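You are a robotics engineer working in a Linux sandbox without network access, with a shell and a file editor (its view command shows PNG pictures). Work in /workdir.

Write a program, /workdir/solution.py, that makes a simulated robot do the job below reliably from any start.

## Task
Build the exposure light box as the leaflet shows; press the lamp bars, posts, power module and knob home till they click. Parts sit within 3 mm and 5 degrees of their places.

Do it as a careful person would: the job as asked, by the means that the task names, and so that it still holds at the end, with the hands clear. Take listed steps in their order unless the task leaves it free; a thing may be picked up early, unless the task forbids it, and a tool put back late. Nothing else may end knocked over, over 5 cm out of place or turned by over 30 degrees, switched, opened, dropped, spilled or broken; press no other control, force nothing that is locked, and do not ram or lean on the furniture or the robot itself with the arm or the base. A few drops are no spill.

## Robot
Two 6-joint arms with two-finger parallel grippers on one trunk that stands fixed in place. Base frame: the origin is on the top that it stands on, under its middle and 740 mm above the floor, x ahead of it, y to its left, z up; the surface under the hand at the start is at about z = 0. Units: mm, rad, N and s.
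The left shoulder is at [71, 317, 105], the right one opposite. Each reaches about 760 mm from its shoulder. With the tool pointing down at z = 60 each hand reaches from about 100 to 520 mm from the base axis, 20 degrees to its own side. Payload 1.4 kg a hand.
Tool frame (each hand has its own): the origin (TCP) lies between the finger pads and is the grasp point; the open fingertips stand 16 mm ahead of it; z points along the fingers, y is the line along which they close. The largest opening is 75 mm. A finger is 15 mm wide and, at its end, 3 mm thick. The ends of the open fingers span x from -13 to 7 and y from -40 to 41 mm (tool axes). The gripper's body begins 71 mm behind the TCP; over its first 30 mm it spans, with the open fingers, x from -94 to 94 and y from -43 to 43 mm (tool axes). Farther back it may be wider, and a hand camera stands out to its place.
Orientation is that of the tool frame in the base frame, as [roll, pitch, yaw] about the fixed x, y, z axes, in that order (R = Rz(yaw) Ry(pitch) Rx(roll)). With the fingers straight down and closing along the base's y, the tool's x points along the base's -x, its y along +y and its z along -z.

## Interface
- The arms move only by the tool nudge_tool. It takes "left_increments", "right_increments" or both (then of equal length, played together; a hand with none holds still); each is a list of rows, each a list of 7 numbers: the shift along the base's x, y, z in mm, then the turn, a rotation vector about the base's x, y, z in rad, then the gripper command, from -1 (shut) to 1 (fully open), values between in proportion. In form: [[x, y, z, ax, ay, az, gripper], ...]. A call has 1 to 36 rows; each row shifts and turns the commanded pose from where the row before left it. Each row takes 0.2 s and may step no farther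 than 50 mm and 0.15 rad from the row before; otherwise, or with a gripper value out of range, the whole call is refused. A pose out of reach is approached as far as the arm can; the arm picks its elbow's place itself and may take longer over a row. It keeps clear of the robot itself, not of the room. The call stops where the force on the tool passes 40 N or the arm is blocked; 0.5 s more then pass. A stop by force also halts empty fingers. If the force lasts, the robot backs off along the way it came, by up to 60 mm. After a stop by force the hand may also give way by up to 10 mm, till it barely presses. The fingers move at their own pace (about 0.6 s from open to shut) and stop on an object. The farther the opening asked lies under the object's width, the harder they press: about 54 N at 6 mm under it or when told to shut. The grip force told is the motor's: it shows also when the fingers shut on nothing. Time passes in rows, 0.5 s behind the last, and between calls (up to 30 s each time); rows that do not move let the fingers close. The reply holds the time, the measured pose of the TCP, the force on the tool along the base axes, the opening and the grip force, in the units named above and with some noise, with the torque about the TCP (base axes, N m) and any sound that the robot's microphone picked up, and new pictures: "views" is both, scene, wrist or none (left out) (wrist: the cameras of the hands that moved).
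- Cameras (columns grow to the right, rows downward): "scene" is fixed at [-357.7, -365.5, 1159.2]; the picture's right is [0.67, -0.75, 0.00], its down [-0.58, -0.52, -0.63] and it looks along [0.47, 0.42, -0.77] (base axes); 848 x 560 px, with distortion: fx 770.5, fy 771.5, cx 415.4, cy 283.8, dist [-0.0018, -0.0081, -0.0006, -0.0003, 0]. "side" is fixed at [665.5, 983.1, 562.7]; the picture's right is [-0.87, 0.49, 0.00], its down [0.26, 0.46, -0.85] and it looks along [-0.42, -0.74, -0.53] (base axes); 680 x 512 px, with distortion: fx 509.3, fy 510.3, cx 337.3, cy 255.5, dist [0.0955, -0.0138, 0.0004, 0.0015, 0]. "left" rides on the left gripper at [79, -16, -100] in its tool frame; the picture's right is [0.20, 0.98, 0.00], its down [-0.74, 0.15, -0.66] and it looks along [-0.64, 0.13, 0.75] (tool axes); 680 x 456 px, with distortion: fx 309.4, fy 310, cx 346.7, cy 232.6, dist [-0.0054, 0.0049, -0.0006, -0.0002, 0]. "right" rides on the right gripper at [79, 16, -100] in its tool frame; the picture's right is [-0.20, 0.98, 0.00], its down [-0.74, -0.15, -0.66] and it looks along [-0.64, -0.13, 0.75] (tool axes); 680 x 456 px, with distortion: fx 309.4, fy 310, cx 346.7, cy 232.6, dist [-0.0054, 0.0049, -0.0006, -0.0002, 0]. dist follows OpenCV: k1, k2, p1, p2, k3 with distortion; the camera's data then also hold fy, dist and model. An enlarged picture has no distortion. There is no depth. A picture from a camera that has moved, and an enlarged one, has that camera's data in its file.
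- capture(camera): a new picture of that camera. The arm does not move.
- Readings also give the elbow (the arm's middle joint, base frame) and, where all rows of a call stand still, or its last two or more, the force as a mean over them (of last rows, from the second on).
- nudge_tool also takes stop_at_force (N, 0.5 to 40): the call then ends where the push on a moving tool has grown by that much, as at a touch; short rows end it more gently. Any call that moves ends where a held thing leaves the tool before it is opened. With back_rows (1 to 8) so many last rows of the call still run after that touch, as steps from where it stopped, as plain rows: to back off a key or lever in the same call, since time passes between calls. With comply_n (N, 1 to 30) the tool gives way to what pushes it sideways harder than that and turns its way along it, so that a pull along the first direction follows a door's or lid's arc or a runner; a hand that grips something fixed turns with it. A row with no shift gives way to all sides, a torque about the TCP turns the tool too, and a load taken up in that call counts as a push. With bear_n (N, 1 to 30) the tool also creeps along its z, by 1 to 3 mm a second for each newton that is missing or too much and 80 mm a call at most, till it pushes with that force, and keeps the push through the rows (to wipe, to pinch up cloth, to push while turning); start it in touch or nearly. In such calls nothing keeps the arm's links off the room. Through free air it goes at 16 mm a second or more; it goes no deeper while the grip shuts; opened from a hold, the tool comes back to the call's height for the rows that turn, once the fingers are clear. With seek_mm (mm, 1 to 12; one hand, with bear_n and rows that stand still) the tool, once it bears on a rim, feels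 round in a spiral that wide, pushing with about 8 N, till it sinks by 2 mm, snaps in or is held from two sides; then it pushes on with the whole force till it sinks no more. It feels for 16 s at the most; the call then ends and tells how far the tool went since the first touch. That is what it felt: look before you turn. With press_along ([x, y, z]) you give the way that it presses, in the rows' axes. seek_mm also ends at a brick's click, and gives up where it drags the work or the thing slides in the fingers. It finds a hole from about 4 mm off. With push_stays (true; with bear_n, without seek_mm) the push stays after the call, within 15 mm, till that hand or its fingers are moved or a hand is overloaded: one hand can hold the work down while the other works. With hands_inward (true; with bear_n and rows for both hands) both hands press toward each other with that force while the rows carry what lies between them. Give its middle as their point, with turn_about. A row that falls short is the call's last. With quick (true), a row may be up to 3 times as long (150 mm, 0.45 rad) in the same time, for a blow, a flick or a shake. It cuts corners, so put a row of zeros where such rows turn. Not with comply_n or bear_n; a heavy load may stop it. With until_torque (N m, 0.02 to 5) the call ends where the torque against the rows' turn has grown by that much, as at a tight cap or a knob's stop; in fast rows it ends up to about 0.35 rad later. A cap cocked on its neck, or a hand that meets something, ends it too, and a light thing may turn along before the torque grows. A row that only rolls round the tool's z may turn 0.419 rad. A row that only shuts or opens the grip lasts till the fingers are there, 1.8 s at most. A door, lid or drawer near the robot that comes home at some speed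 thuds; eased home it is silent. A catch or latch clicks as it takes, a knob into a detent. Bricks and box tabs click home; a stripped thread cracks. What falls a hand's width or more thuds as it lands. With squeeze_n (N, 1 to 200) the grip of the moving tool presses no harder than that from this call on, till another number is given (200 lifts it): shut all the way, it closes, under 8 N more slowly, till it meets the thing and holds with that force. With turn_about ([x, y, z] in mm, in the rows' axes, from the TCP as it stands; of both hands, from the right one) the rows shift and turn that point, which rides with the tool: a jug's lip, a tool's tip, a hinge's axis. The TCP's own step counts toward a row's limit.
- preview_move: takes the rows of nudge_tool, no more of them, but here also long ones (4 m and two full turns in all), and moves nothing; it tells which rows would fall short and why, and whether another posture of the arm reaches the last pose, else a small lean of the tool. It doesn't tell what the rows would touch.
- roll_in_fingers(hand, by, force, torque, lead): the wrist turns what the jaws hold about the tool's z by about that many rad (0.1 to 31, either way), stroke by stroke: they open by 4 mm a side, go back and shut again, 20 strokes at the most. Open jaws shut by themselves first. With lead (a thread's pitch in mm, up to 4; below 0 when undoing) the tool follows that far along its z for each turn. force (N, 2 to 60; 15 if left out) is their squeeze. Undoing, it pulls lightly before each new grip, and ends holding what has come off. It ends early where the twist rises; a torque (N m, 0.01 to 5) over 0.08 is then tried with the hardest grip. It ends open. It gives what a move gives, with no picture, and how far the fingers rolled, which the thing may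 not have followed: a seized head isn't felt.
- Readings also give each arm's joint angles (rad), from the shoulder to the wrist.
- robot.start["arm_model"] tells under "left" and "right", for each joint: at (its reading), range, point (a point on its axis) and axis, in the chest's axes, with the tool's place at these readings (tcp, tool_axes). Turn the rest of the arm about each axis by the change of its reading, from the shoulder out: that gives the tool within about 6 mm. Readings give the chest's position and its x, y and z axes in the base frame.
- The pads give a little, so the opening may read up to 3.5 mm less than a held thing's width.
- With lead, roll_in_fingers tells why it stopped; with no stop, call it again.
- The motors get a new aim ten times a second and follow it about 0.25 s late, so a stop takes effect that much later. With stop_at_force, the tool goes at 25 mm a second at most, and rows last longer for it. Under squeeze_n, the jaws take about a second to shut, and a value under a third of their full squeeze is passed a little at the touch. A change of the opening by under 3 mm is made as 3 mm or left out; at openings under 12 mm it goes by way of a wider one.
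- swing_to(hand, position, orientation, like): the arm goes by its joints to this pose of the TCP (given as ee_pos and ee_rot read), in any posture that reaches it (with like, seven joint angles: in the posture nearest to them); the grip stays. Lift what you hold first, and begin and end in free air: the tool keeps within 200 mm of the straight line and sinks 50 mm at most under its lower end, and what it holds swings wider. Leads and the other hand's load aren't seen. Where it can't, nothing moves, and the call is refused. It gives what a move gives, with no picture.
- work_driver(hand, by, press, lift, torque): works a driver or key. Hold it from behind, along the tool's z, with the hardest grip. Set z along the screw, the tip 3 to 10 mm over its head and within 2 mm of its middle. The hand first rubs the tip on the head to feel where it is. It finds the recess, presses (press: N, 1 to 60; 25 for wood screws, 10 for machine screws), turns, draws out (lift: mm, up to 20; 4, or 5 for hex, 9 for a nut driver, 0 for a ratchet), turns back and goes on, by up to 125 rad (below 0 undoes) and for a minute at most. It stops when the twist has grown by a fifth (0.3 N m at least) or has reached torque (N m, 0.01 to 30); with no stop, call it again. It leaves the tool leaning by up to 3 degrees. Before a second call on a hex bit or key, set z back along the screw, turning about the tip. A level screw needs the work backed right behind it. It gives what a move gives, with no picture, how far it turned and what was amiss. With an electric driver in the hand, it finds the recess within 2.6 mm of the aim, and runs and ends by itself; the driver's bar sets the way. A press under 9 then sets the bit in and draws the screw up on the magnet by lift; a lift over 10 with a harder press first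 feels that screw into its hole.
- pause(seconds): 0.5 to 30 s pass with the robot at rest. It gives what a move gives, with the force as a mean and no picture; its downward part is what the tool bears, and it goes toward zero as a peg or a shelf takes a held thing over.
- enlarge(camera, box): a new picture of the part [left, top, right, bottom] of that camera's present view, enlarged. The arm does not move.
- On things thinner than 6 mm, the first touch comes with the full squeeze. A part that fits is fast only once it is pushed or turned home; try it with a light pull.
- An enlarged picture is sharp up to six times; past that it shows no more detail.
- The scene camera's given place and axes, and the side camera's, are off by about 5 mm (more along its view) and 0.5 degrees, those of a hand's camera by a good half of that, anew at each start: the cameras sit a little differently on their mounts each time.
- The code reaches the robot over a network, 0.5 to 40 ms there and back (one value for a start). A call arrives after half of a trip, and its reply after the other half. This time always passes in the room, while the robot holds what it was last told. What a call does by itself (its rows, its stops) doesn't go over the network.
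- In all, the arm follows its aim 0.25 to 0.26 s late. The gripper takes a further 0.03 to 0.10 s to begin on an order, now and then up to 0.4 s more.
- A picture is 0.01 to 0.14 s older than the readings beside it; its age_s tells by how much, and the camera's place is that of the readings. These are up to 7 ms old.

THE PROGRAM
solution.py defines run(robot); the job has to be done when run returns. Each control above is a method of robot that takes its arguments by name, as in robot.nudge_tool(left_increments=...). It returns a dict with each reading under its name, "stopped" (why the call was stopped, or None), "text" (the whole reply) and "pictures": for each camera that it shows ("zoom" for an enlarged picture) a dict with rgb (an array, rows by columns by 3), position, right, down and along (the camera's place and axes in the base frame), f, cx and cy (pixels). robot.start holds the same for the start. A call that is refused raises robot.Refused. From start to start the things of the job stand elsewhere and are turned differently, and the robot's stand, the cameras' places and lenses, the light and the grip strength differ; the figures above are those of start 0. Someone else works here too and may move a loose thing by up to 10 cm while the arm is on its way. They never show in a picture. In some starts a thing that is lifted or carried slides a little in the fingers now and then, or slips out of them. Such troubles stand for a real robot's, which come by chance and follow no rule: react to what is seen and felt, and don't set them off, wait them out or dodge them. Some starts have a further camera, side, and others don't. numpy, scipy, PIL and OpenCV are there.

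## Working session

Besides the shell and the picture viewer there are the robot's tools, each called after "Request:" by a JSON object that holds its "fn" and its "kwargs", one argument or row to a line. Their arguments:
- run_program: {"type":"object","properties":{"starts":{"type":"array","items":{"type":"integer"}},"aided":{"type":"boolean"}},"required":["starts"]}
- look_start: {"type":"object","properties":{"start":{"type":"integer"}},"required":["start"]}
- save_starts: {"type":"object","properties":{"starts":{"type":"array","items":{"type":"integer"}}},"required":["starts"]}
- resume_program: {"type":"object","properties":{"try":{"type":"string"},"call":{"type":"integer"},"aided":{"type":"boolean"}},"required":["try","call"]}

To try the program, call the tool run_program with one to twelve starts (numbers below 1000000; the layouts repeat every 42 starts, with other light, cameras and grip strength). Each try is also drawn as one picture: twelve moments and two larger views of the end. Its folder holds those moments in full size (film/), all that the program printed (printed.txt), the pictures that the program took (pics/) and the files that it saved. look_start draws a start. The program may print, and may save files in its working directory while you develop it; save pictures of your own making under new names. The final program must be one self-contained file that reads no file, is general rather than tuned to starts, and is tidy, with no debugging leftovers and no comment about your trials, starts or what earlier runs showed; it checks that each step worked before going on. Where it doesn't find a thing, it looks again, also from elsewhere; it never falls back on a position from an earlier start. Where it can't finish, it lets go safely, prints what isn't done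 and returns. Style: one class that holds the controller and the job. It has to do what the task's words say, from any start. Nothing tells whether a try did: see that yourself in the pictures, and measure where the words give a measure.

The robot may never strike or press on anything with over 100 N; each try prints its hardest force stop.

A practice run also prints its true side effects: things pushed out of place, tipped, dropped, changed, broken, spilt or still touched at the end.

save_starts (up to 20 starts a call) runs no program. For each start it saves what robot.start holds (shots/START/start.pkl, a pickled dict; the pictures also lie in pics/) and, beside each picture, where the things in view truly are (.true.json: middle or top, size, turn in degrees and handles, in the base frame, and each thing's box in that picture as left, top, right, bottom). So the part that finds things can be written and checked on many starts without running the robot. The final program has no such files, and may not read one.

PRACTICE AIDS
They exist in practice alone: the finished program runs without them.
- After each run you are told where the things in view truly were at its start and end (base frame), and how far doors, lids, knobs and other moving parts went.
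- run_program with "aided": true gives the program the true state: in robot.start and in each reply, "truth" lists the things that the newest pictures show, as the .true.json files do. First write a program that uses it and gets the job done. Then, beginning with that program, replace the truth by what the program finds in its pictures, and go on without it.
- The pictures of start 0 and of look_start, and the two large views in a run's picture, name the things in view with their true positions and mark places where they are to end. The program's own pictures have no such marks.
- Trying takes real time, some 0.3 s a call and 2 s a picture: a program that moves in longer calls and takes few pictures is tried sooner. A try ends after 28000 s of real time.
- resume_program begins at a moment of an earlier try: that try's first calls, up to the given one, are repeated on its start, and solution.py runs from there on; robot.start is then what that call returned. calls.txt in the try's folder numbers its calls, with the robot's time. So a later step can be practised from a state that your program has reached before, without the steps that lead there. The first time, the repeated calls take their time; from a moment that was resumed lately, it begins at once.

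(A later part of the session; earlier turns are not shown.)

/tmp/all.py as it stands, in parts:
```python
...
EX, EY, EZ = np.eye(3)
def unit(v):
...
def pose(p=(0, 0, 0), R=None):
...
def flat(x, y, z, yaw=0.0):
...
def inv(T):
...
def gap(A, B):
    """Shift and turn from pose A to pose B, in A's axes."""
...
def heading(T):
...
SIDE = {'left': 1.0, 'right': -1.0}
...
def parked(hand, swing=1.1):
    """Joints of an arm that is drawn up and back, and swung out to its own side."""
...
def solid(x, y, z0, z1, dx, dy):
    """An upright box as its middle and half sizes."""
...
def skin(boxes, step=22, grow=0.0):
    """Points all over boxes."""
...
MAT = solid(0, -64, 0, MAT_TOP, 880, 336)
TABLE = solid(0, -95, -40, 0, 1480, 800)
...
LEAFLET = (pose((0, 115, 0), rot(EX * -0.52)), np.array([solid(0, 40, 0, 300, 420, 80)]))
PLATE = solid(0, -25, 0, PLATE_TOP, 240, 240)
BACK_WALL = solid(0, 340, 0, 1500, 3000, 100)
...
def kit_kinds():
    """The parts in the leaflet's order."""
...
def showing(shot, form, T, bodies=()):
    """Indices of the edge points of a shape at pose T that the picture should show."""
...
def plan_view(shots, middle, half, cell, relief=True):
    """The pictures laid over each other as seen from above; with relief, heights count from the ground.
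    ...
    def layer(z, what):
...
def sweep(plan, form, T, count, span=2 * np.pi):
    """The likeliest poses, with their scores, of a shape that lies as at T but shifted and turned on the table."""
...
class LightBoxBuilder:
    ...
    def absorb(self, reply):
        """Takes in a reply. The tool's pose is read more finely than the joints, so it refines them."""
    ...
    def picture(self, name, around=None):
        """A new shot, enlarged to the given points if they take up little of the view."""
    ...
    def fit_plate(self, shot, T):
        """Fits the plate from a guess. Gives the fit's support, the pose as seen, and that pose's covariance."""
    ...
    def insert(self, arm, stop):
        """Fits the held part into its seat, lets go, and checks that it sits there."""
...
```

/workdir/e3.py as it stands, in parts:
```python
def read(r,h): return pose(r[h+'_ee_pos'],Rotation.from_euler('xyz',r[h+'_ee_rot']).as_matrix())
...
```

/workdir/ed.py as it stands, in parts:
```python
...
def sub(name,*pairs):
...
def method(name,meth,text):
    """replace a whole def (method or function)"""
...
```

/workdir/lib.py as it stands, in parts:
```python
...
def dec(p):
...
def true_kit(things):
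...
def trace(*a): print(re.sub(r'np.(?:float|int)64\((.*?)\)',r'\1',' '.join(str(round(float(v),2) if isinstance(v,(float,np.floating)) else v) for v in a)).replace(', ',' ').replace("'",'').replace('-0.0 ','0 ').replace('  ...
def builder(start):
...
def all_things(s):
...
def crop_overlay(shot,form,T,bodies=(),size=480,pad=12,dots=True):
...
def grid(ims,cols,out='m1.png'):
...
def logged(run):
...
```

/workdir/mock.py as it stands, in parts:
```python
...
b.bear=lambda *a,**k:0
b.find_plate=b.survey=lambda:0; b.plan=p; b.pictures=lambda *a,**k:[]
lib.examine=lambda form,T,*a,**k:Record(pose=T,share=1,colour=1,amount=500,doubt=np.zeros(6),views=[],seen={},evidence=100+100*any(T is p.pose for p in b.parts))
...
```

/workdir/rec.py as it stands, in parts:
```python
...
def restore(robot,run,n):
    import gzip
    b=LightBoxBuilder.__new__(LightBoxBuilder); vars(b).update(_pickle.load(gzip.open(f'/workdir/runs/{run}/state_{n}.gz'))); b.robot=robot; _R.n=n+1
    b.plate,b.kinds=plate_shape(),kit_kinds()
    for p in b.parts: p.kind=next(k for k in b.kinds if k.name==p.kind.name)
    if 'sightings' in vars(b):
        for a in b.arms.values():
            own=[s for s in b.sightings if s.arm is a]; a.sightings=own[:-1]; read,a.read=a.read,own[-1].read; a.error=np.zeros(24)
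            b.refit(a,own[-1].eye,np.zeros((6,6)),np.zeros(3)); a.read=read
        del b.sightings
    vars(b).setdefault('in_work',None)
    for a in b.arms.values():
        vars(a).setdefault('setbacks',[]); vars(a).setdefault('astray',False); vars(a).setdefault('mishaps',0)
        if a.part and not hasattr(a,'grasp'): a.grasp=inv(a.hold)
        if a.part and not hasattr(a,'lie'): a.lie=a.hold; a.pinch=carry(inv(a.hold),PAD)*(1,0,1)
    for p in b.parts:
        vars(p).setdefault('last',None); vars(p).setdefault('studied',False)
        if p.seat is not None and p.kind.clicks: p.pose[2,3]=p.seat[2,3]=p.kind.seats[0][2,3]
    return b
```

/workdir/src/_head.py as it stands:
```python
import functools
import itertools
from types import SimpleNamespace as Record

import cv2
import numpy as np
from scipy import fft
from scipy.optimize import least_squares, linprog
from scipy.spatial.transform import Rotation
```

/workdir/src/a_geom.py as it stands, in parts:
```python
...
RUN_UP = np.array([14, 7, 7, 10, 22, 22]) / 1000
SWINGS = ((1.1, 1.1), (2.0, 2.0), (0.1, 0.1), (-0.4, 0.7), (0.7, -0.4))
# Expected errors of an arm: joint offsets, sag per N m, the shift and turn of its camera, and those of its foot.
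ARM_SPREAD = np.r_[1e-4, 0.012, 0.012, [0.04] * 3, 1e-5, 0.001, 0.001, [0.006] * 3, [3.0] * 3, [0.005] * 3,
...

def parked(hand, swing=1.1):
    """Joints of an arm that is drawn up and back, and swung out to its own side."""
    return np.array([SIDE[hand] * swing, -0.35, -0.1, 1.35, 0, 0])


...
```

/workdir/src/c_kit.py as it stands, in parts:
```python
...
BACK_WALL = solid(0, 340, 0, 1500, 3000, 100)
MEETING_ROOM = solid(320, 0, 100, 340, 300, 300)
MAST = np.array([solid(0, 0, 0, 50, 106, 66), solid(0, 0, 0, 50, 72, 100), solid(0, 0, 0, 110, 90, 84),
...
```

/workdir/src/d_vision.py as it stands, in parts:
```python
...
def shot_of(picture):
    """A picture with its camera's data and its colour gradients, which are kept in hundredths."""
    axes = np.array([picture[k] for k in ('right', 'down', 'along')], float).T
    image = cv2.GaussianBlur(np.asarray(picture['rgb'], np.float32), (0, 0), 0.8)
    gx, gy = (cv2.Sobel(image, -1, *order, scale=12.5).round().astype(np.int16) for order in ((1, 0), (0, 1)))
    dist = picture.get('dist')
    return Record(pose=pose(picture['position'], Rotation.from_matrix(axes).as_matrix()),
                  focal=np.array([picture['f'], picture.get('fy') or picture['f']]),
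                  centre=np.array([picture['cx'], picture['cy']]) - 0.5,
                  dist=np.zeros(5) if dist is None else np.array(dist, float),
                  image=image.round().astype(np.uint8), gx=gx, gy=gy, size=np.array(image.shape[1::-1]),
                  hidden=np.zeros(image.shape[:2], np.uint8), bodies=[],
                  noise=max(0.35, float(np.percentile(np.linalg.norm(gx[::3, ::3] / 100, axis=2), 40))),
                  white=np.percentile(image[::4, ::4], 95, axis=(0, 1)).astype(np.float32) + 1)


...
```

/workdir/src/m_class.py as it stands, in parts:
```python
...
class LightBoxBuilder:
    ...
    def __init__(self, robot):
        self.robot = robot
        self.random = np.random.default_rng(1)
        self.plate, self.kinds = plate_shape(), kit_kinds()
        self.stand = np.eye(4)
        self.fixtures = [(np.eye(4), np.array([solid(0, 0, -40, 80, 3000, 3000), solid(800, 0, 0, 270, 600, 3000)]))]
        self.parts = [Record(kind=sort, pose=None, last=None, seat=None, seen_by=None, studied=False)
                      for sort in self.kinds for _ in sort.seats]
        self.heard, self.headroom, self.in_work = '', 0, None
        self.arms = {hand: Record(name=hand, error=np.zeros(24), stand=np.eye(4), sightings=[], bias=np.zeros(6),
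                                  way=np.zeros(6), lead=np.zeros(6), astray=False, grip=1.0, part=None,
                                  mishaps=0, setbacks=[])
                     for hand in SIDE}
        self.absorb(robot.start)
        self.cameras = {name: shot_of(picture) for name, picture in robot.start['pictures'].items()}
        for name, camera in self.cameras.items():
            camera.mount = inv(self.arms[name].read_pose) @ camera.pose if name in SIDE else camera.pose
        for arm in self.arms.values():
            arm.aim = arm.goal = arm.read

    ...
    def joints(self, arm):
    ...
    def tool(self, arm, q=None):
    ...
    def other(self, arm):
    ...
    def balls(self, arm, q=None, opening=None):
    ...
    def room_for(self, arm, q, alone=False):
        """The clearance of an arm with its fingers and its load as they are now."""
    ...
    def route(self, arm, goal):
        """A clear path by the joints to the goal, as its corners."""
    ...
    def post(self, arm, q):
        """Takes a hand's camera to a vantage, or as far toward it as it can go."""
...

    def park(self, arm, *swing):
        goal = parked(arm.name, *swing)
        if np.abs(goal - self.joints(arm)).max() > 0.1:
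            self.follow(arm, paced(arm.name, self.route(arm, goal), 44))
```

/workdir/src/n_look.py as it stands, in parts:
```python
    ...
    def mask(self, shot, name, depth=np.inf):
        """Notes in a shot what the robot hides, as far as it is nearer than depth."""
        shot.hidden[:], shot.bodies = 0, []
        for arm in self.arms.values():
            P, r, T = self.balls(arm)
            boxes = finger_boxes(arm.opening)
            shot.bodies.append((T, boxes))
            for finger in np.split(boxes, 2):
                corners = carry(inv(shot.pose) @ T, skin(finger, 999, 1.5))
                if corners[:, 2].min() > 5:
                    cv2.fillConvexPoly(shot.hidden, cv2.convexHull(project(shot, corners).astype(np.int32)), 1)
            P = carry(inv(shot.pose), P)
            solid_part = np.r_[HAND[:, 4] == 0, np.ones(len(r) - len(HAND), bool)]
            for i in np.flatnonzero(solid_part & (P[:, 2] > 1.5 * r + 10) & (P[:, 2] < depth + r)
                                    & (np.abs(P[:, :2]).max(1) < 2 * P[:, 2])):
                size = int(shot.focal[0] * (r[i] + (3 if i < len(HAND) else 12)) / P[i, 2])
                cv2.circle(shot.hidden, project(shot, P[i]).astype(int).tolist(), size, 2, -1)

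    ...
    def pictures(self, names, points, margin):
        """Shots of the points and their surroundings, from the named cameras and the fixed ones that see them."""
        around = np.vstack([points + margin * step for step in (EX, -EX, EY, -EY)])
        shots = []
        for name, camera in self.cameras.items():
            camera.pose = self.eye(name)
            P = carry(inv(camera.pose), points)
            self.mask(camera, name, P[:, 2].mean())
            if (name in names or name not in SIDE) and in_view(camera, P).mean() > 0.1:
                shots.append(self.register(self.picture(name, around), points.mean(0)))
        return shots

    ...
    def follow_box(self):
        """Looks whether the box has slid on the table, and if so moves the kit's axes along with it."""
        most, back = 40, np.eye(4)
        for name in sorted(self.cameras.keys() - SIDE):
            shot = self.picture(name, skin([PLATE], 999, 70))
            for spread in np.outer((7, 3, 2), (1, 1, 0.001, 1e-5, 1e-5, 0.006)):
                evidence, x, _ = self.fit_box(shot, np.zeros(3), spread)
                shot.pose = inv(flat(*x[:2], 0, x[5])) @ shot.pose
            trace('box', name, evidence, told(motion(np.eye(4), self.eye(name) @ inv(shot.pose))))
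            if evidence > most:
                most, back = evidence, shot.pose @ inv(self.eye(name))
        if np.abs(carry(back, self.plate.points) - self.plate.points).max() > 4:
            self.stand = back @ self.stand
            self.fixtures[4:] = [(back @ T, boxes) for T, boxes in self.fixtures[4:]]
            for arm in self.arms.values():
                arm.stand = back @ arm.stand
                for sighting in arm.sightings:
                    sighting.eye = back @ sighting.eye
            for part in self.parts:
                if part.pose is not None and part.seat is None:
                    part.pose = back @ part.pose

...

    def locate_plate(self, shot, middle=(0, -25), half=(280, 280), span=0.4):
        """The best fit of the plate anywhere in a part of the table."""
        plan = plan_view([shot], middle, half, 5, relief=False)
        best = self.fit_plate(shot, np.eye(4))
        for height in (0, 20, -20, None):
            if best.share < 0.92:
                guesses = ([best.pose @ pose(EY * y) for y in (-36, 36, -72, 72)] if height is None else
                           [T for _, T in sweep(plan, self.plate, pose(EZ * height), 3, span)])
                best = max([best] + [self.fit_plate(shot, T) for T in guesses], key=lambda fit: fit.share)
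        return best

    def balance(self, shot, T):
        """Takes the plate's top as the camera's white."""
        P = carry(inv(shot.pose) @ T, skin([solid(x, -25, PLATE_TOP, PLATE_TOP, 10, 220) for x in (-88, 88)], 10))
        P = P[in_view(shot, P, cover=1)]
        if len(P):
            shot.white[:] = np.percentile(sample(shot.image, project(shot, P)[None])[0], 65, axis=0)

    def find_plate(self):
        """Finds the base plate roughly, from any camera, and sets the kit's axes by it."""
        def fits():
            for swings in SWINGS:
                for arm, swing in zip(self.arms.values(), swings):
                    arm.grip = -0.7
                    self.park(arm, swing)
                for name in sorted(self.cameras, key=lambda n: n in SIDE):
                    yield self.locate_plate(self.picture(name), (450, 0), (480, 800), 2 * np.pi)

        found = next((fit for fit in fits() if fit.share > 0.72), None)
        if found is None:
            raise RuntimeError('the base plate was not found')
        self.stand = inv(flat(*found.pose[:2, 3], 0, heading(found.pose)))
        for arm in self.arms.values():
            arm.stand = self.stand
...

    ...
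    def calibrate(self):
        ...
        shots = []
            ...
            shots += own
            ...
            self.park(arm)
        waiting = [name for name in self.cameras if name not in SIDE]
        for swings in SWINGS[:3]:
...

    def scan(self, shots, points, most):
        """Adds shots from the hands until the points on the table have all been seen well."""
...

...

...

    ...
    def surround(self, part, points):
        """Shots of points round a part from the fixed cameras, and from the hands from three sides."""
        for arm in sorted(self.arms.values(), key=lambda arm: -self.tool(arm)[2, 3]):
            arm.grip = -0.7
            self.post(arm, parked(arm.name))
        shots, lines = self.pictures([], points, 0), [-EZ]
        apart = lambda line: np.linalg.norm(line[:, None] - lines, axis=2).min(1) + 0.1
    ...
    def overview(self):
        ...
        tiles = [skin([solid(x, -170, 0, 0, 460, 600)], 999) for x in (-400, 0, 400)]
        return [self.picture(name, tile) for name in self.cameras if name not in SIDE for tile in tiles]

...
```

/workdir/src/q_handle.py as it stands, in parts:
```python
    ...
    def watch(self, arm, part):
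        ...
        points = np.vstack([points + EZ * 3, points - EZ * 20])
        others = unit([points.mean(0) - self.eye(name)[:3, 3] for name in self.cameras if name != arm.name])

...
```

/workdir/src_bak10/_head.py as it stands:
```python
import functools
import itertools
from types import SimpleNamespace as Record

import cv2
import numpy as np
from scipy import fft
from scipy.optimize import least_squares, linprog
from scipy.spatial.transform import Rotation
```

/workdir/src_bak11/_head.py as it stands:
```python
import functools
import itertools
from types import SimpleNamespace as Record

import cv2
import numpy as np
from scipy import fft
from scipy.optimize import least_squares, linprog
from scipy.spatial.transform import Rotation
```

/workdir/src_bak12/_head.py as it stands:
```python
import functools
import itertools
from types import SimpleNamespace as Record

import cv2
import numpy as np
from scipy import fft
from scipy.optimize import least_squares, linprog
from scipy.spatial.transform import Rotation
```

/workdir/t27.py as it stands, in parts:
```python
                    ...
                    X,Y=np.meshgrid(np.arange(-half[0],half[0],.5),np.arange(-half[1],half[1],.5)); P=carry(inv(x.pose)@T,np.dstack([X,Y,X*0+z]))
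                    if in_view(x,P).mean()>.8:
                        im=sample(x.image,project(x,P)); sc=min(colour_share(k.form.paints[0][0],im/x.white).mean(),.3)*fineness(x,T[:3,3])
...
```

View /workdir/m1.png

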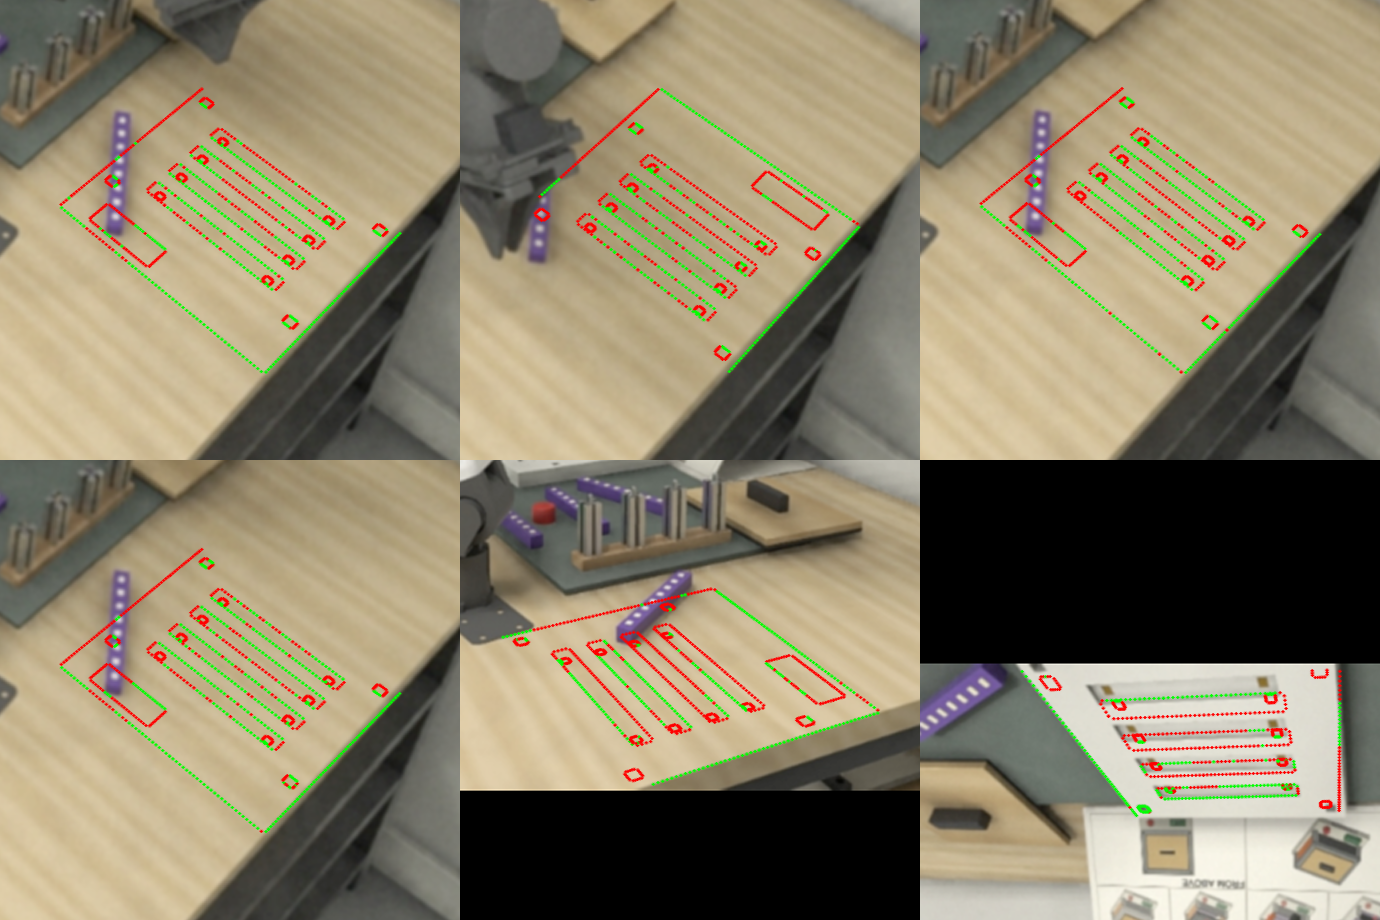

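```bash
cd /workdir && cat > t70.py <<'E'
from lib import *
import sys
L=logged('032_start47'); st=dict(L[0][3]); st['pictures']={k:dec(p) for k,p in st['pictures'].items()}; b=builder(st); cur={}
b.robot=Record(capture=lambda camera:dict(pictures={camera:cur['p']})); ims=[]; K=true_kit(all_things(5)); print(K[:2,3],np.degrees(heading(K)))
for n in range(1,5):
    if L[n][1]=='nudge_tool': b.absorb(L[n][3]); continue
    cur['p']=dec(list(L[n][3]['pictures'].values())[0]); s=b.picture(L[n][2]['camera'])
    plan=plan_view([s],(450,0),(480,800),5,relief=False)
    for h in (0,20,-20):
        R=sweep(plan,b.plate,pose(EZ*h),400); i=next((i for i,(sc,T) in enumerate(R) if np.linalg.norm(T[:2,3]-K[:2,3])<45),0); trace(s.name,h,R[0][0],R[0][1][:2,3],i,R[i][0],R[i][1][:2,3],np.degrees(heading(R[i][1])))
    f=b.fit_plate(s,K); trace(f.share,f.pose[:3,3]); ims.append(crop_overlay(s,b.plate,f.pose,(),460,30))
    for w in ('white','edge'): ims.append(cv2.resize(cv2.cvtColor((abs(fft.ifft2(plan.layer(32,w)))*255).clip(0,255).astype(np.uint8),8),(460,460)))
grid(ims[:6],3)
E
python3 t70.py
```

```text
[425.46  59.75] -95.69878587174111
scene 0 0.67 [ 235. -575.] 0 0.67 [ 235. -575.] -97.96
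scene 20 0.68 [ 130. -565.] 0 0.68 [ 130. -565.] -97.96
scene -20 0.67 [ 250. -570.] 0 0.67 [ 250. -570.] -97.96
0.17 [420.87  54.38  -7.95]
side 0 0.68 [  60. -585.] 31 0.52 [400.  45.] 85.71
side 20 0.69 [  55. -625.] 0 0.69 [  55. -625.] 83.27
side -20 0.68 [  45. -550.] 0 0.68 [  45. -550.] 80.82
0.73 [421.83  56.38  -4.6 ]
```

View /workdir/m1.png

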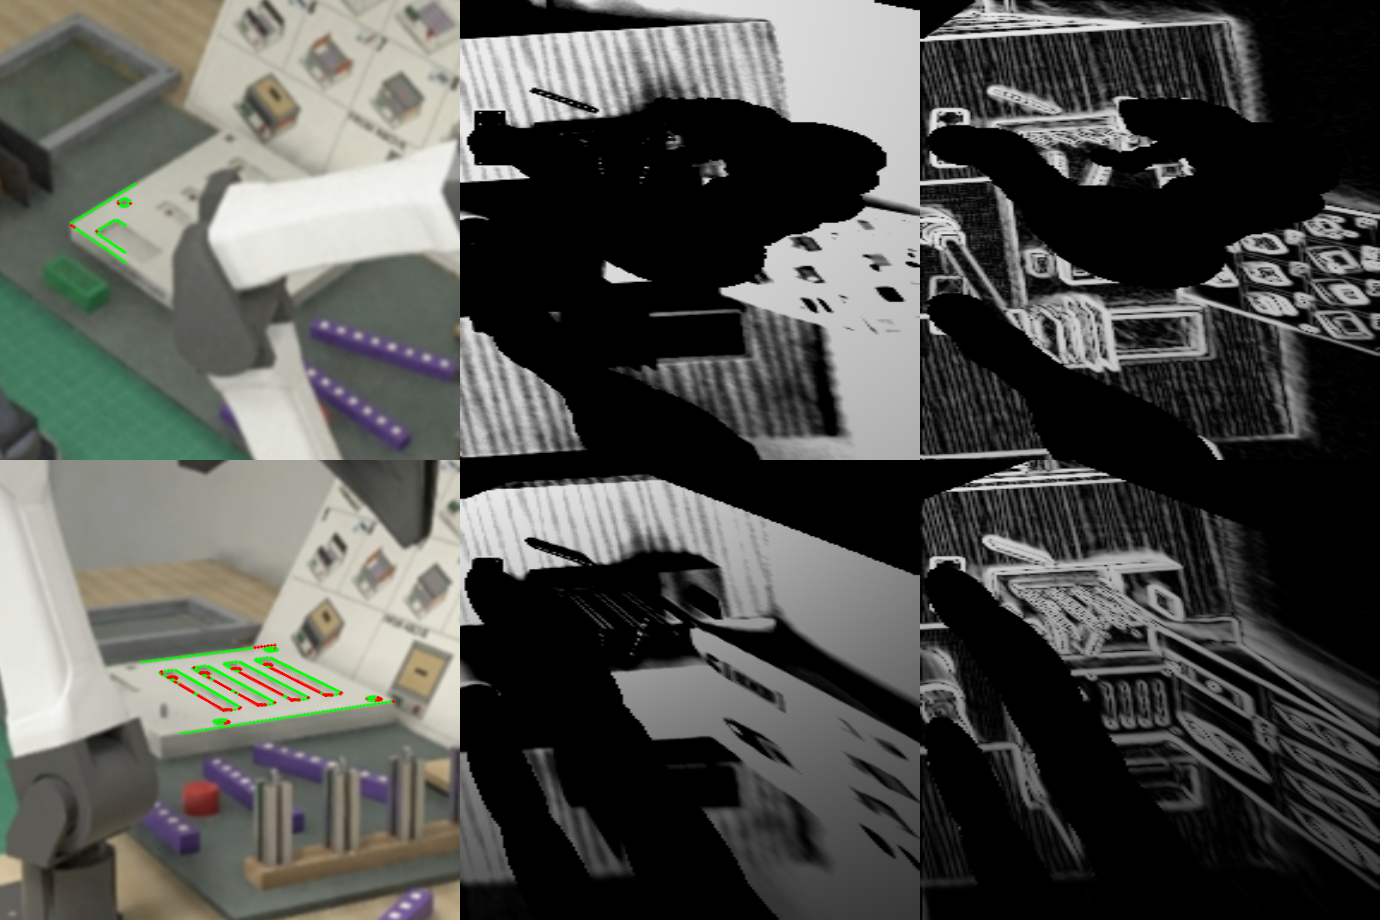

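Request:
{"fn": "save_starts", "kwargs": {
  "starts": [126,127,128,129,130,131,132,133,134,135,136,137,138,139,140,141,142,143,144,145]
}}

```text
shots/126: start.pkl, pics/000_scene.true.json, pics/000_right.true.json, pics/000_left.true.json, pics/000_side.true.json
shots/127: start.pkl, pics/000_scene.true.json, pics/000_right.true.json, pics/000_left.true.json, pics/000_side.true.json
shots/128: start.pkl, pics/000_scene.true.json, pics/000_right.true.json, pics/000_left.true.json, pics/000_side.true.json
shots/129: start.pkl, pics/000_scene.true.json, pics/000_right.true.json, pics/000_left.true.json, pics/000_side.true.json
shots/130: start.pkl, pics/000_scene.true.json, pics/000_right.true.json, pics/000_left.true.json, pics/000_side.true.json
shots/131: start.pkl, pics/000_scene.true.json, pics/000_right.true.json, pics/000_left.true.json, pics/000_side.true.json
shots/132: start.pkl, pics/000_scene.true.json, pics/000_right.true.json, pics/000_left.true.json, pics/000_side.true.json
shots/133: start.pkl, pics/000_scene.true.json, pics/000_right.true.json, pics/000_left.true.json, pics/000_side.true.json
shots/134: start.pkl, pics/000_scene.true.json, pics/000_right.true.json, pics/000_left.true.json, pics/000_side.true.json
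shots/135: start.pkl, pics/000_scene.true.json, pics/000_right.true.json, pics/000_left.true.json, pics/000_side.true.json
shots/136: start.pkl, pics/000_scene.true.json, pics/000_right.true.json, pics/000_left.true.json, pics/000_side.true.json
shots/137: start.pkl, pics/000_scene.true.json, pics/000_right.true.json, pics/000_left.true.json, pics/000_side.true.json
shots/138: start.pkl, pics/000_scene.true.json, pics/000_right.true.json, pics/000_left.true.json, pics/000_side.true.json
shots/139: start.pkl, pics/000_scene.true.json, pics/000_right.true.json, pics/000_left.true.json, pics/000_side.true.json
shots/140: start.pkl, pics/000_scene.true.json, pics/000_right.true.json, pics/000_left.true.json, pics/000_side.true.json
shots/141: start.pkl, pics/000_scene.true.json, pics/000_right.true.json, pics/000_left.true.json, pics/000_side.true.json
shots/142: start.pkl, pics/000_scene.true.json, pics/000_right.true.json, pics/000_left.true.json, pics/000_side.true.json
shots/143: start.pkl, pics/000_scene.true.json, pics/000_right.true.json, pics/000_left.true.json, pics/000_side.true.json
shots/144: start.pkl, pics/000_scene.true.json, pics/000_right.true.json, pics/000_left.true.json, pics/000_side.true.json
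shots/145: start.pkl, pics/000_scene.true.json, pics/000_right.true.json, pics/000_left.true.json, pics/000_side.true.json
```

Request:
{"fn": "save_starts", "kwargs": {
  "starts": [146,147,148,149,150,151,152,153,154,155,47,168,169,170,171,172,173,174,175,176]
}}

```text
shots/146: start.pkl, pics/000_scene.true.json, pics/000_right.true.json, pics/000_left.true.json, pics/000_side.true.json
shots/147: start.pkl, pics/000_scene.true.json, pics/000_right.true.json, pics/000_left.true.json, pics/000_side.true.json
shots/148: start.pkl, pics/000_scene.true.json, pics/000_right.true.json, pics/000_left.true.json, pics/000_side.true.json
shots/149: start.pkl, pics/000_scene.true.json, pics/000_right.true.json, pics/000_left.true.json, pics/000_side.true.json
shots/150: start.pkl, pics/000_scene.true.json, pics/000_right.true.json, pics/000_left.true.json, pics/000_side.true.json
shots/151: start.pkl, pics/000_scene.true.json, pics/000_right.true.json, pics/000_left.true.json, pics/000_side.true.json
shots/152: start.pkl, pics/000_scene.true.json, pics/000_right.true.json, pics/000_left.true.json, pics/000_side.true.json
shots/153: start.pkl, pics/000_scene.true.json, pics/000_right.true.json, pics/000_left.true.json, pics/000_side.true.json
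shots/154: start.pkl, pics/000_scene.true.json, pics/000_right.true.json, pics/000_left.true.json, pics/000_side.true.json
shots/155: start.pkl, pics/000_scene.true.json, pics/000_right.true.json, pics/000_left.true.json, pics/000_side.true.json
shots/47: start.pkl, pics/000_scene.true.json, pics/000_right.true.json, pics/000_left.true.json, pics/000_side.true.json
shots/168: start.pkl, pics/000_scene.true.json, pics/000_right.true.json, pics/000_left.true.json, pics/000_side.true.json
shots/169: start.pkl, pics/000_scene.true.json, pics/000_right.true.json, pics/000_left.true.json, pics/000_side.true.json
shots/170: start.pkl, pics/000_scene.true.json, pics/000_right.true.json, pics/000_left.true.json, pics/000_side.true.json
shots/171: start.pkl, pics/000_scene.true.json, pics/000_right.true.json, pics/000_left.true.json, pics/000_side.true.json
shots/172: start.pkl, pics/000_scene.true.json, pics/000_right.true.json, pics/000_left.true.json, pics/000_side.true.json
shots/173: start.pkl, pics/000_scene.true.json, pics/000_right.true.json, pics/000_left.true.json, pics/000_side.true.json
shots/174: start.pkl, pics/000_scene.true.json, pics/000_right.true.json, pics/000_left.true.json, pics/000_side.true.json
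shots/175: start.pkl, pics/000_scene.true.json, pics/000_right.true.json, pics/000_left.true.json, pics/000_side.true.json
shots/176: start.pkl, pics/000_scene.true.json, pics/000_right.true.json, pics/000_left.true.json, pics/000_side.true.json
```

```bash
cd /workdir && cat > /tmp/p5.py <<'E'
import sys,re; sys.path.insert(0,'/workdir')
from ed import *
sub('a_',"SWINGS = ((1.1, 1.1), (2.0, 2.0), (0.1, 0.1), (-0.4, 0.7), (0.7, -0.4))\n","","def parked(hand, swing=1.1):","def parked(hand):","SIDE[hand] * swing","SIDE[hand] * 1.1")
sub('m_',"def park(self, arm, *swing):","def park(self, arm):","parked(arm.name, *swing)","parked(arm.name)",
"""        self.stand = np.eye(4)
        self.fixtures = [(np.eye(4), np.array([solid(0, 0, -40, 80, 3000, 3000), solid(800, 0, 0, 270, 600, 3000)]))]
""","""        self.stand, self.fixtures = np.eye(4), [(np.eye(4), UNEXPLORED)]
""","""        for arm in self.arms.values():
            arm.aim = arm.goal = arm.read
""","""        self.fixed = [name for name in self.cameras if name not in SIDE]
        for arm in self.arms.values():
            arm.aim = arm.goal = arm.read
""","grip=1.0","grip=-0.7")
sub('c_',"MEETING_ROOM =","UNEXPLORED = np.array([solid(0, 0, -40, 80, 3000, 3000), solid(800, 0, 0, 270, 600, 3000)])\nMEETING_ROOM =")
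sub('d_',"""    dist = picture.get('dist')
""","""    dist, few = picture.get('dist'), image[::4, ::4].reshape(-1, 3) + 1
    palest = np.median(few[few.min(1) >= np.percentile(few.min(1), 93)], axis=0)
""","white=np.percentile(image[::4, ::4], 95, axis=(0, 1)).astype(np.float32) + 1)","white=np.float32(palest * np.percentile(few[:, 1], 95) / palest[1]))")
method('n_','locate_plate','''
    def locate_plate(self, shot, middle=(0, -25), half=(280, 280), span=0.4):
        """The best fit of the plate anywhere in a part of the table, and turned anywhere within a span."""
        plan = plan_view([shot], middle, half, 5, relief=False)
        best = self.fit_plate(shot, np.eye(4))
        for height in (0, None, 20, -20, None):
            if best.share > 0.92:
                break
            if height is None:
                guesses = [best.pose @ flat(0, y, 0, yaw) for y in range(-72, 73, 36) for yaw in np.arange(0, span, np.pi)]
            else:
                guesses = [T for _, T in sweep(plan, self.plate, pose(EZ * height), 100, span)]
                guesses[3:] = [T for k, T in enumerate(guesses)
                               if k > 2 and np.linalg.norm((guesses[:k] - T)[:, :2, 3], axis=1).min() > 80][:5]
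            best = max([best] + [self.fit_plate(shot, T) for T in guesses], key=lambda fit: fit.share)
        return best
''')
method('n_','find_plate','''
    def unblock(self, name, points):
        """Moves the arms out of a fixed camera's view of points."""
        eye = self.eye(name)[:3, 3]
        for arm in self.arms.values():
            q = parked(arm.name) + self.random.uniform((-1.2, -0.3, -0.5, -0.6, 0, 0), (1, 1, 0.5, 0, 0, 0), (400, 6))
            q[0] = self.joints(arm)
            P, r, _ = self.balls(arm, q)
            hidden = np.linalg.norm(np.cross(P[:, :, None] - eye, unit(points - eye)), axis=3) < r[:, None] + 15
            cost = hidden.any(1).mean(1) + 0.03 * np.linalg.norm(q - q[0], axis=1) + (self.room_for(arm, q) < 60)
            self.post(arm, q[cost.argmin()])

    def find_plate(self):
        """Finds the base plate roughly, from any camera, and sets the kit's axes by it."""
        def shots():
            yield from map(self.picture, self.fixed)
            for y in (0, 280, -280, 140, -140):
                points = skin([solid(430, y, 0, 0, 340, 340)], 70)[::2]
                for name in self.fixed:
                    self.unblock(name, points)
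                    yield self.picture(name)
                yield from self.scan([], points, 1)

        best = Record(share=0.65, pose=None)
        for shot in shots():
            fit = self.locate_plate(shot, (450, 0), (480, 800), 2 * np.pi)
            trace('plate', shot.name, fit.share, fit.pose[:3, 3], np.degrees(heading(fit.pose)))
            if fit.share > best.share and inv(fit.pose)[1, 3] < 0:
                best = fit
            if best.share > 0.8:
                break
        if best.pose is None:
            raise RuntimeError('the base plate was not found')
        self.stand = inv(flat(*best.pose[:2, 3], 0, heading(best.pose)))
        for arm in self.arms.values():
            arm.stand = self.stand
        self.fixtures = [(np.eye(4), np.array([box])) for box in (TABLE, MAT, BACK_WALL, PLATE)] + [LEAFLET]
''')
s=open('src/n_look.py').read()
s=s[:s.index("        waiting = [name for")]+'''        self.fixed = list(filter(self.place_camera, self.fixed))
        return shots

    def place_camera(self, name):
        """Learns where a fixed camera truly is against the plate. Tells whether it did."""
        for _ in range(2):
            self.unblock(name, self.plate.points[::20])
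            shot = self.picture(name, skin([PLATE], 999, 50))
            fit = self.locate_plate(shot, span=0.05)
            trace(name, fit.share, gap(np.eye(4), fit.pose) * [1, 1, 1, 57, 57, 57])
            if fit.share > 0.78:
                self.balance(shot, fit.pose)
                self.cameras[name].mount = inv(fit.pose @ self.stand) @ shot.pose
                return True
        return False

'''+s[s.index("    def scan("):]
open('src/n_look.py','w').write(s)
sub('n_',"""        shots = []
        for arm in sorted(self.arms.values(), key=lambda a: np""","""        shots = []
        self.park_both()
        for arm in sorted(self.arms.values(), key=lambda a: np""",
"sorted(self.cameras.keys() - SIDE)","self.fixed",
"""        for name, camera in self.cameras.items():
            camera.pose = self.eye(name)
""","""        for name in [*self.fixed, *names]:
            camera = self.cameras[name]
            camera.pose = self.eye(name)
""","if (name in names or name not in SIDE) and in_view","if in_view",
"for name in self.cameras if name not in SIDE for tile","for name in self.fixed for tile",
"""        for arm in sorted(self.arms.values(), key=lambda arm: -self.tool(arm)[2, 3]):
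            arm.grip = -0.7
            self.post(arm, parked(arm.name))
""","""        self.park_both()
""")
s=open('src/m_class.py').read()
s+='''
    def park_both(self):
        """Parks the empty hands, the higher one first, with the fingers nearly shut so that they hide little."""
        for arm in sorted(self.arms.values(), key=lambda arm: -self.tool(arm)[2, 3]):
            arm.grip = -0.7
            self.post(arm, parked(arm.name))
'''
open('src/m_class.py','w').write(s)
sub('q_',"for name in self.cameras if name != arm.name])","for name in [*self.fixed, self.other(arm).name]])")
sub('rec.py',"    vars(b).setdefault('in_work',None)\n","    vars(b).setdefault('in_work',None); vars(b).setdefault('fixed',[k for k in b.cameras if k not in SIDE])\n")
sub('mock.py',"b.find_plate=b.survey=","b.follow_box=b.find_plate=b.survey=")
E
python3 /tmp/p5.py; cat > t71.py <<'E'
from lib import *
import lib,sys,time
kk=kit_kinds(); lib.kit_kinds=lambda:kk
for s in map(int,sys.argv[1:]):
    st,_=shots(s); b=builder(st); K=true_kit(all_things(s%42)); b.robot=Record(capture=lambda camera:dict(pictures=st['pictures'])); o=[]
    for name in b.fixed:
        t=time.time(); sh=b.picture(name); f=b.locate_plate(sh,(450,0),(480,800),2*np.pi); g=b.fit_plate(sh,K)
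        o+=[name,f.share,'ok' if np.linalg.norm((f.pose-K)[:2,3])<25 and f.pose[:2,0]@K[:2,0]>.99 else 'WRONG',g.share,round(len(showing(sh,b.plate,K))/len(b.plate.points),2),round(time.time()-t),'|']
    for a in b.arms.values():
        try: b.route(a,parked(a.name))
        except RuntimeError: o+=['NOROUTE']
    trace(s,*o)
E
ls shots | sort -n | xargs -P 2 -n 36 python3 t71.py | sort -n
```

```text
0 scene 0.96 ok 0.96 1.0 1 | side 0.96 ok 0.96 1.0 1 |
1 scene 0.97 ok 0.83 1.0 1 | side 0.6 ok 0.6 0.93 3 |
2 scene 0.88 ok 0.88 1.0 3 | side 0.83 ok 0.83 0.94 3 |
3 scene 0.97 ok 0.97 0.92 1 | side 0.85 ok 0.85 0.88 3 |
4 scene 0.97 ok 0.97 1.0 1 | side 0.29 WRONG 0.22 0.38 3 |
5 scene 0.43 ok 0.43 0.3 2 | side 0.53 WRONG 0.51 0.35 3 |
6 scene 0.9 ok 0.71 1.0 4 | side 0.89 ok 0.89 0.98 3 |
7 scene 0.92 ok 0.92 0.8 1 | side 0.78 ok 0.59 0.92 3 |
8 scene 0.95 ok 0.95 0.93 1 | side 0.71 ok 0.71 0.47 3 |
9 scene 0.93 ok 0.93 0.92 1 | side 0.77 WRONG 0.77 0.89 4 |
10 scene 0.83 ok 0.42 0.68 3 | side 0.89 ok 0.89 0.84 4 |
11 scene 0.95 ok 0.95 1.0 1 | side 0.81 ok 0.81 0.93 4 |
12 scene 0.96 ok 0.96 1.0 1 | side 0.94 ok 0.94 0.98 1 |
13 scene 0.97 ok 0.78 1.0 1 | side 0.93 ok 0.93 1.0 1 |
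14 scene 0.37 WRONG 0.18 0.22 3 | side 0.85 ok 0.85 0.63 3 |
15 scene 0.96 ok 0.96 0.87 1 | side 0.83 ok 0.83 0.96 4 |
16 scene 0.96 ok 0.96 0.97 1 | side 0.57 WRONG 0.73 0.49 3 |
17 scene 0.88 ok 0.88 0.68 3 | side 0.92 ok 0.92 1.0 1 |
18 scene 0.91 ok 0.91 0.78 4 | side 0.66 ok 0.66 0.9 4 |
19 scene 0.95 ok 0.95 1.0 1 | side 0.87 ok 0.87 0.65 4 |
20 scene 0.33 WRONG 0.19 0.13 4 | side 0.94 ok 0.94 0.89 1 |
21 scene 0.95 ok 0.61 0.96 1 | side 0.76 WRONG 0.75 0.55 3 |
22 scene 0.88 ok 0.88 0.72 3 | side 0.39 WRONG 0.52 0.36 3 |
23 scene 0.52 ok 0.53 0.34 3 | side 0.32 WRONG 0.29 0.25 3 |
24 scene 0.94 ok 0.94 1.0 1 | side 0.32 WRONG 0.13 0.1 3 |
25 scene 0.96 ok 0.96 1.0 1 | side 0.87 ok 0.86 0.98 3 |
26 scene 0.33 WRONG 0.47 0.45 3 | side 0.8 ok 0.8 0.89 3 |
27 scene 0.91 ok 0.91 0.75 3 | side 0.78 ok 0.78 0.92 3 |
28 scene 0.59 ok 0.49 0.53 3 | side 0.86 ok 0.86 0.95 3 |
29 scene 0.93 ok 0.93 0.93 1 | side 0.86 ok 0.86 0.89 3 |
47 scene 0.95 ok 0.95 0.96 1 | side 0.63 ok 0.64 0.54 3 |
126 scene 0.97 ok 0.97 1.0 1 | side 0.95 ok 0.95 0.98 1 |
127 scene 0.95 ok 0.95 1.0 1 | side 0.95 ok 0.95 1.0 1 |
128 scene 0.96 ok 0.96 1.0 1 | side 0.93 ok 0.93 0.98 1 |
129 scene 0.97 ok 0.97 0.95 1 | side 0.46 WRONG 0.3 0.25 3 |
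130 scene 0.96 ok 0.96 1.0 1 | side 0.45 WRONG 0.35 0.33 3 |
131 scene 0.66 ok 0.66 0.4 2 | side 0.64 ok 0.63 0.5 3 |
132 scene 0.95 ok 0.95 1.0 1 | side 0.53 ok 0.63 0.51 3 |
133 scene 0.93 ok 0.93 0.8 1 | side 0.92 ok 0.92 0.97 1 |
134 scene 0.95 ok 0.82 0.92 1 | side 0.9 ok 0.9 0.96 3 |
135 scene 0.97 ok 0.97 1.0 1 | side 0.8 ok 0.8 0.87 3 |
136 scene 0.59 ok 0.59 0.39 3 | side 0.8 ok 0.8 0.91 3 |
137 scene 0.96 ok 0.96 1.0 1 | side 0.82 ok 0.82 0.98 3 |
138 scene 0.94 ok 0.94 1.0 1 | side 0.94 ok 0.94 1.0 1 |
139 scene 0.97 ok 0.97 1.0 1 | side 0.82 WRONG 0.82 0.63 3 |
140 scene 0.3 WRONG 0.18 0.23 3 | side 0.87 ok 0.87 0.84 3 |
141 scene 0.74 WRONG 0.32 0.54 4 | side 0.85 ok 0.85 0.92 4 |
142 scene 0.72 ok 0.56 0.54 3 | side 0.85 ok 0.85 0.86 3 |
143 scene 0.96 ok 0.96 0.98 1 | side 0.84 ok 0.83 1.0 4 |
144 scene 0.93 ok 0.93 0.92 1 | side 0.69 ok 0.69 0.9 3 |
145 scene 0.65 ok 0.64 0.47 3 | side 0.79 ok 0.79 0.93 4 |
146 scene 0.68 ok 0.68 0.42 3 | side 0.81 ok 0.81 0.84 4 |
147 scene 0.34 WRONG 0.45 0.29 4 | side 0.85 ok 0.84 0.68 3 |
148 scene 0.9 ok 0.9 0.72 4 | side 0.9 ok 0.9 0.98 4 |
149 scene 0.36 WRONG 0.2 0.15 4 | side 0.81 ok 0.81 0.58 4 |
150 scene 0.94 ok 0.94 1.0 1 | side 0.8 ok 0.8 0.71 3 |
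151 scene 0.96 ok 0.96 1.0 1 | side 0.87 ok 0.87 1.0 4 |
152 scene 0.3 WRONG 0.25 0.14 3 | side 0.74 WRONG 0.74 0.88 3 |
153 scene 0.93 ok 0.93 0.81 1 | side 0.81 ok 0.8 0.92 3 |
154 scene 0.65 ok 0.64 0.47 3 | side 0.84 ok 0.84 0.92 4 |
155 scene 0.9 WRONG 0.35 0.96 4 | side 0.77 ok 0.77 0.94 4 |
168 scene 0.96 ok 0.96 1.0 1 | side 0.86 ok 0.85 1.0 3 |
169 scene 0.96 ok 0.41 1.0 1 | side 0.95 ok 0.95 1.0 1 |
170 scene 0.96 ok 0.96 1.0 1 | side 0.77 ok 0.77 0.94 3 |
171 scene 0.77 WRONG 0.44 0.97 3 | side 0.77 ok 0.77 0.9 4 |
172 scene 0.27 WRONG 0.27 0.28 3 | side 0.85 ok 0.84 0.98 4 |
173 scene 0.58 ok 0.58 0.34 3 | side 0.39 WRONG 0.33 0.22 3 |
174 scene 0.95 ok 0.95 1.0 1 | side 0.41 WRONG 0.48 0.36 3 |
175 scene 0.88 ok 0.87 0.59 3 | side 0.83 ok 0.83 0.94 4 |
176 scene 0.96 ok 0.96 0.89 1 | side 0.92 ok 0.92 0.98 3 |
```

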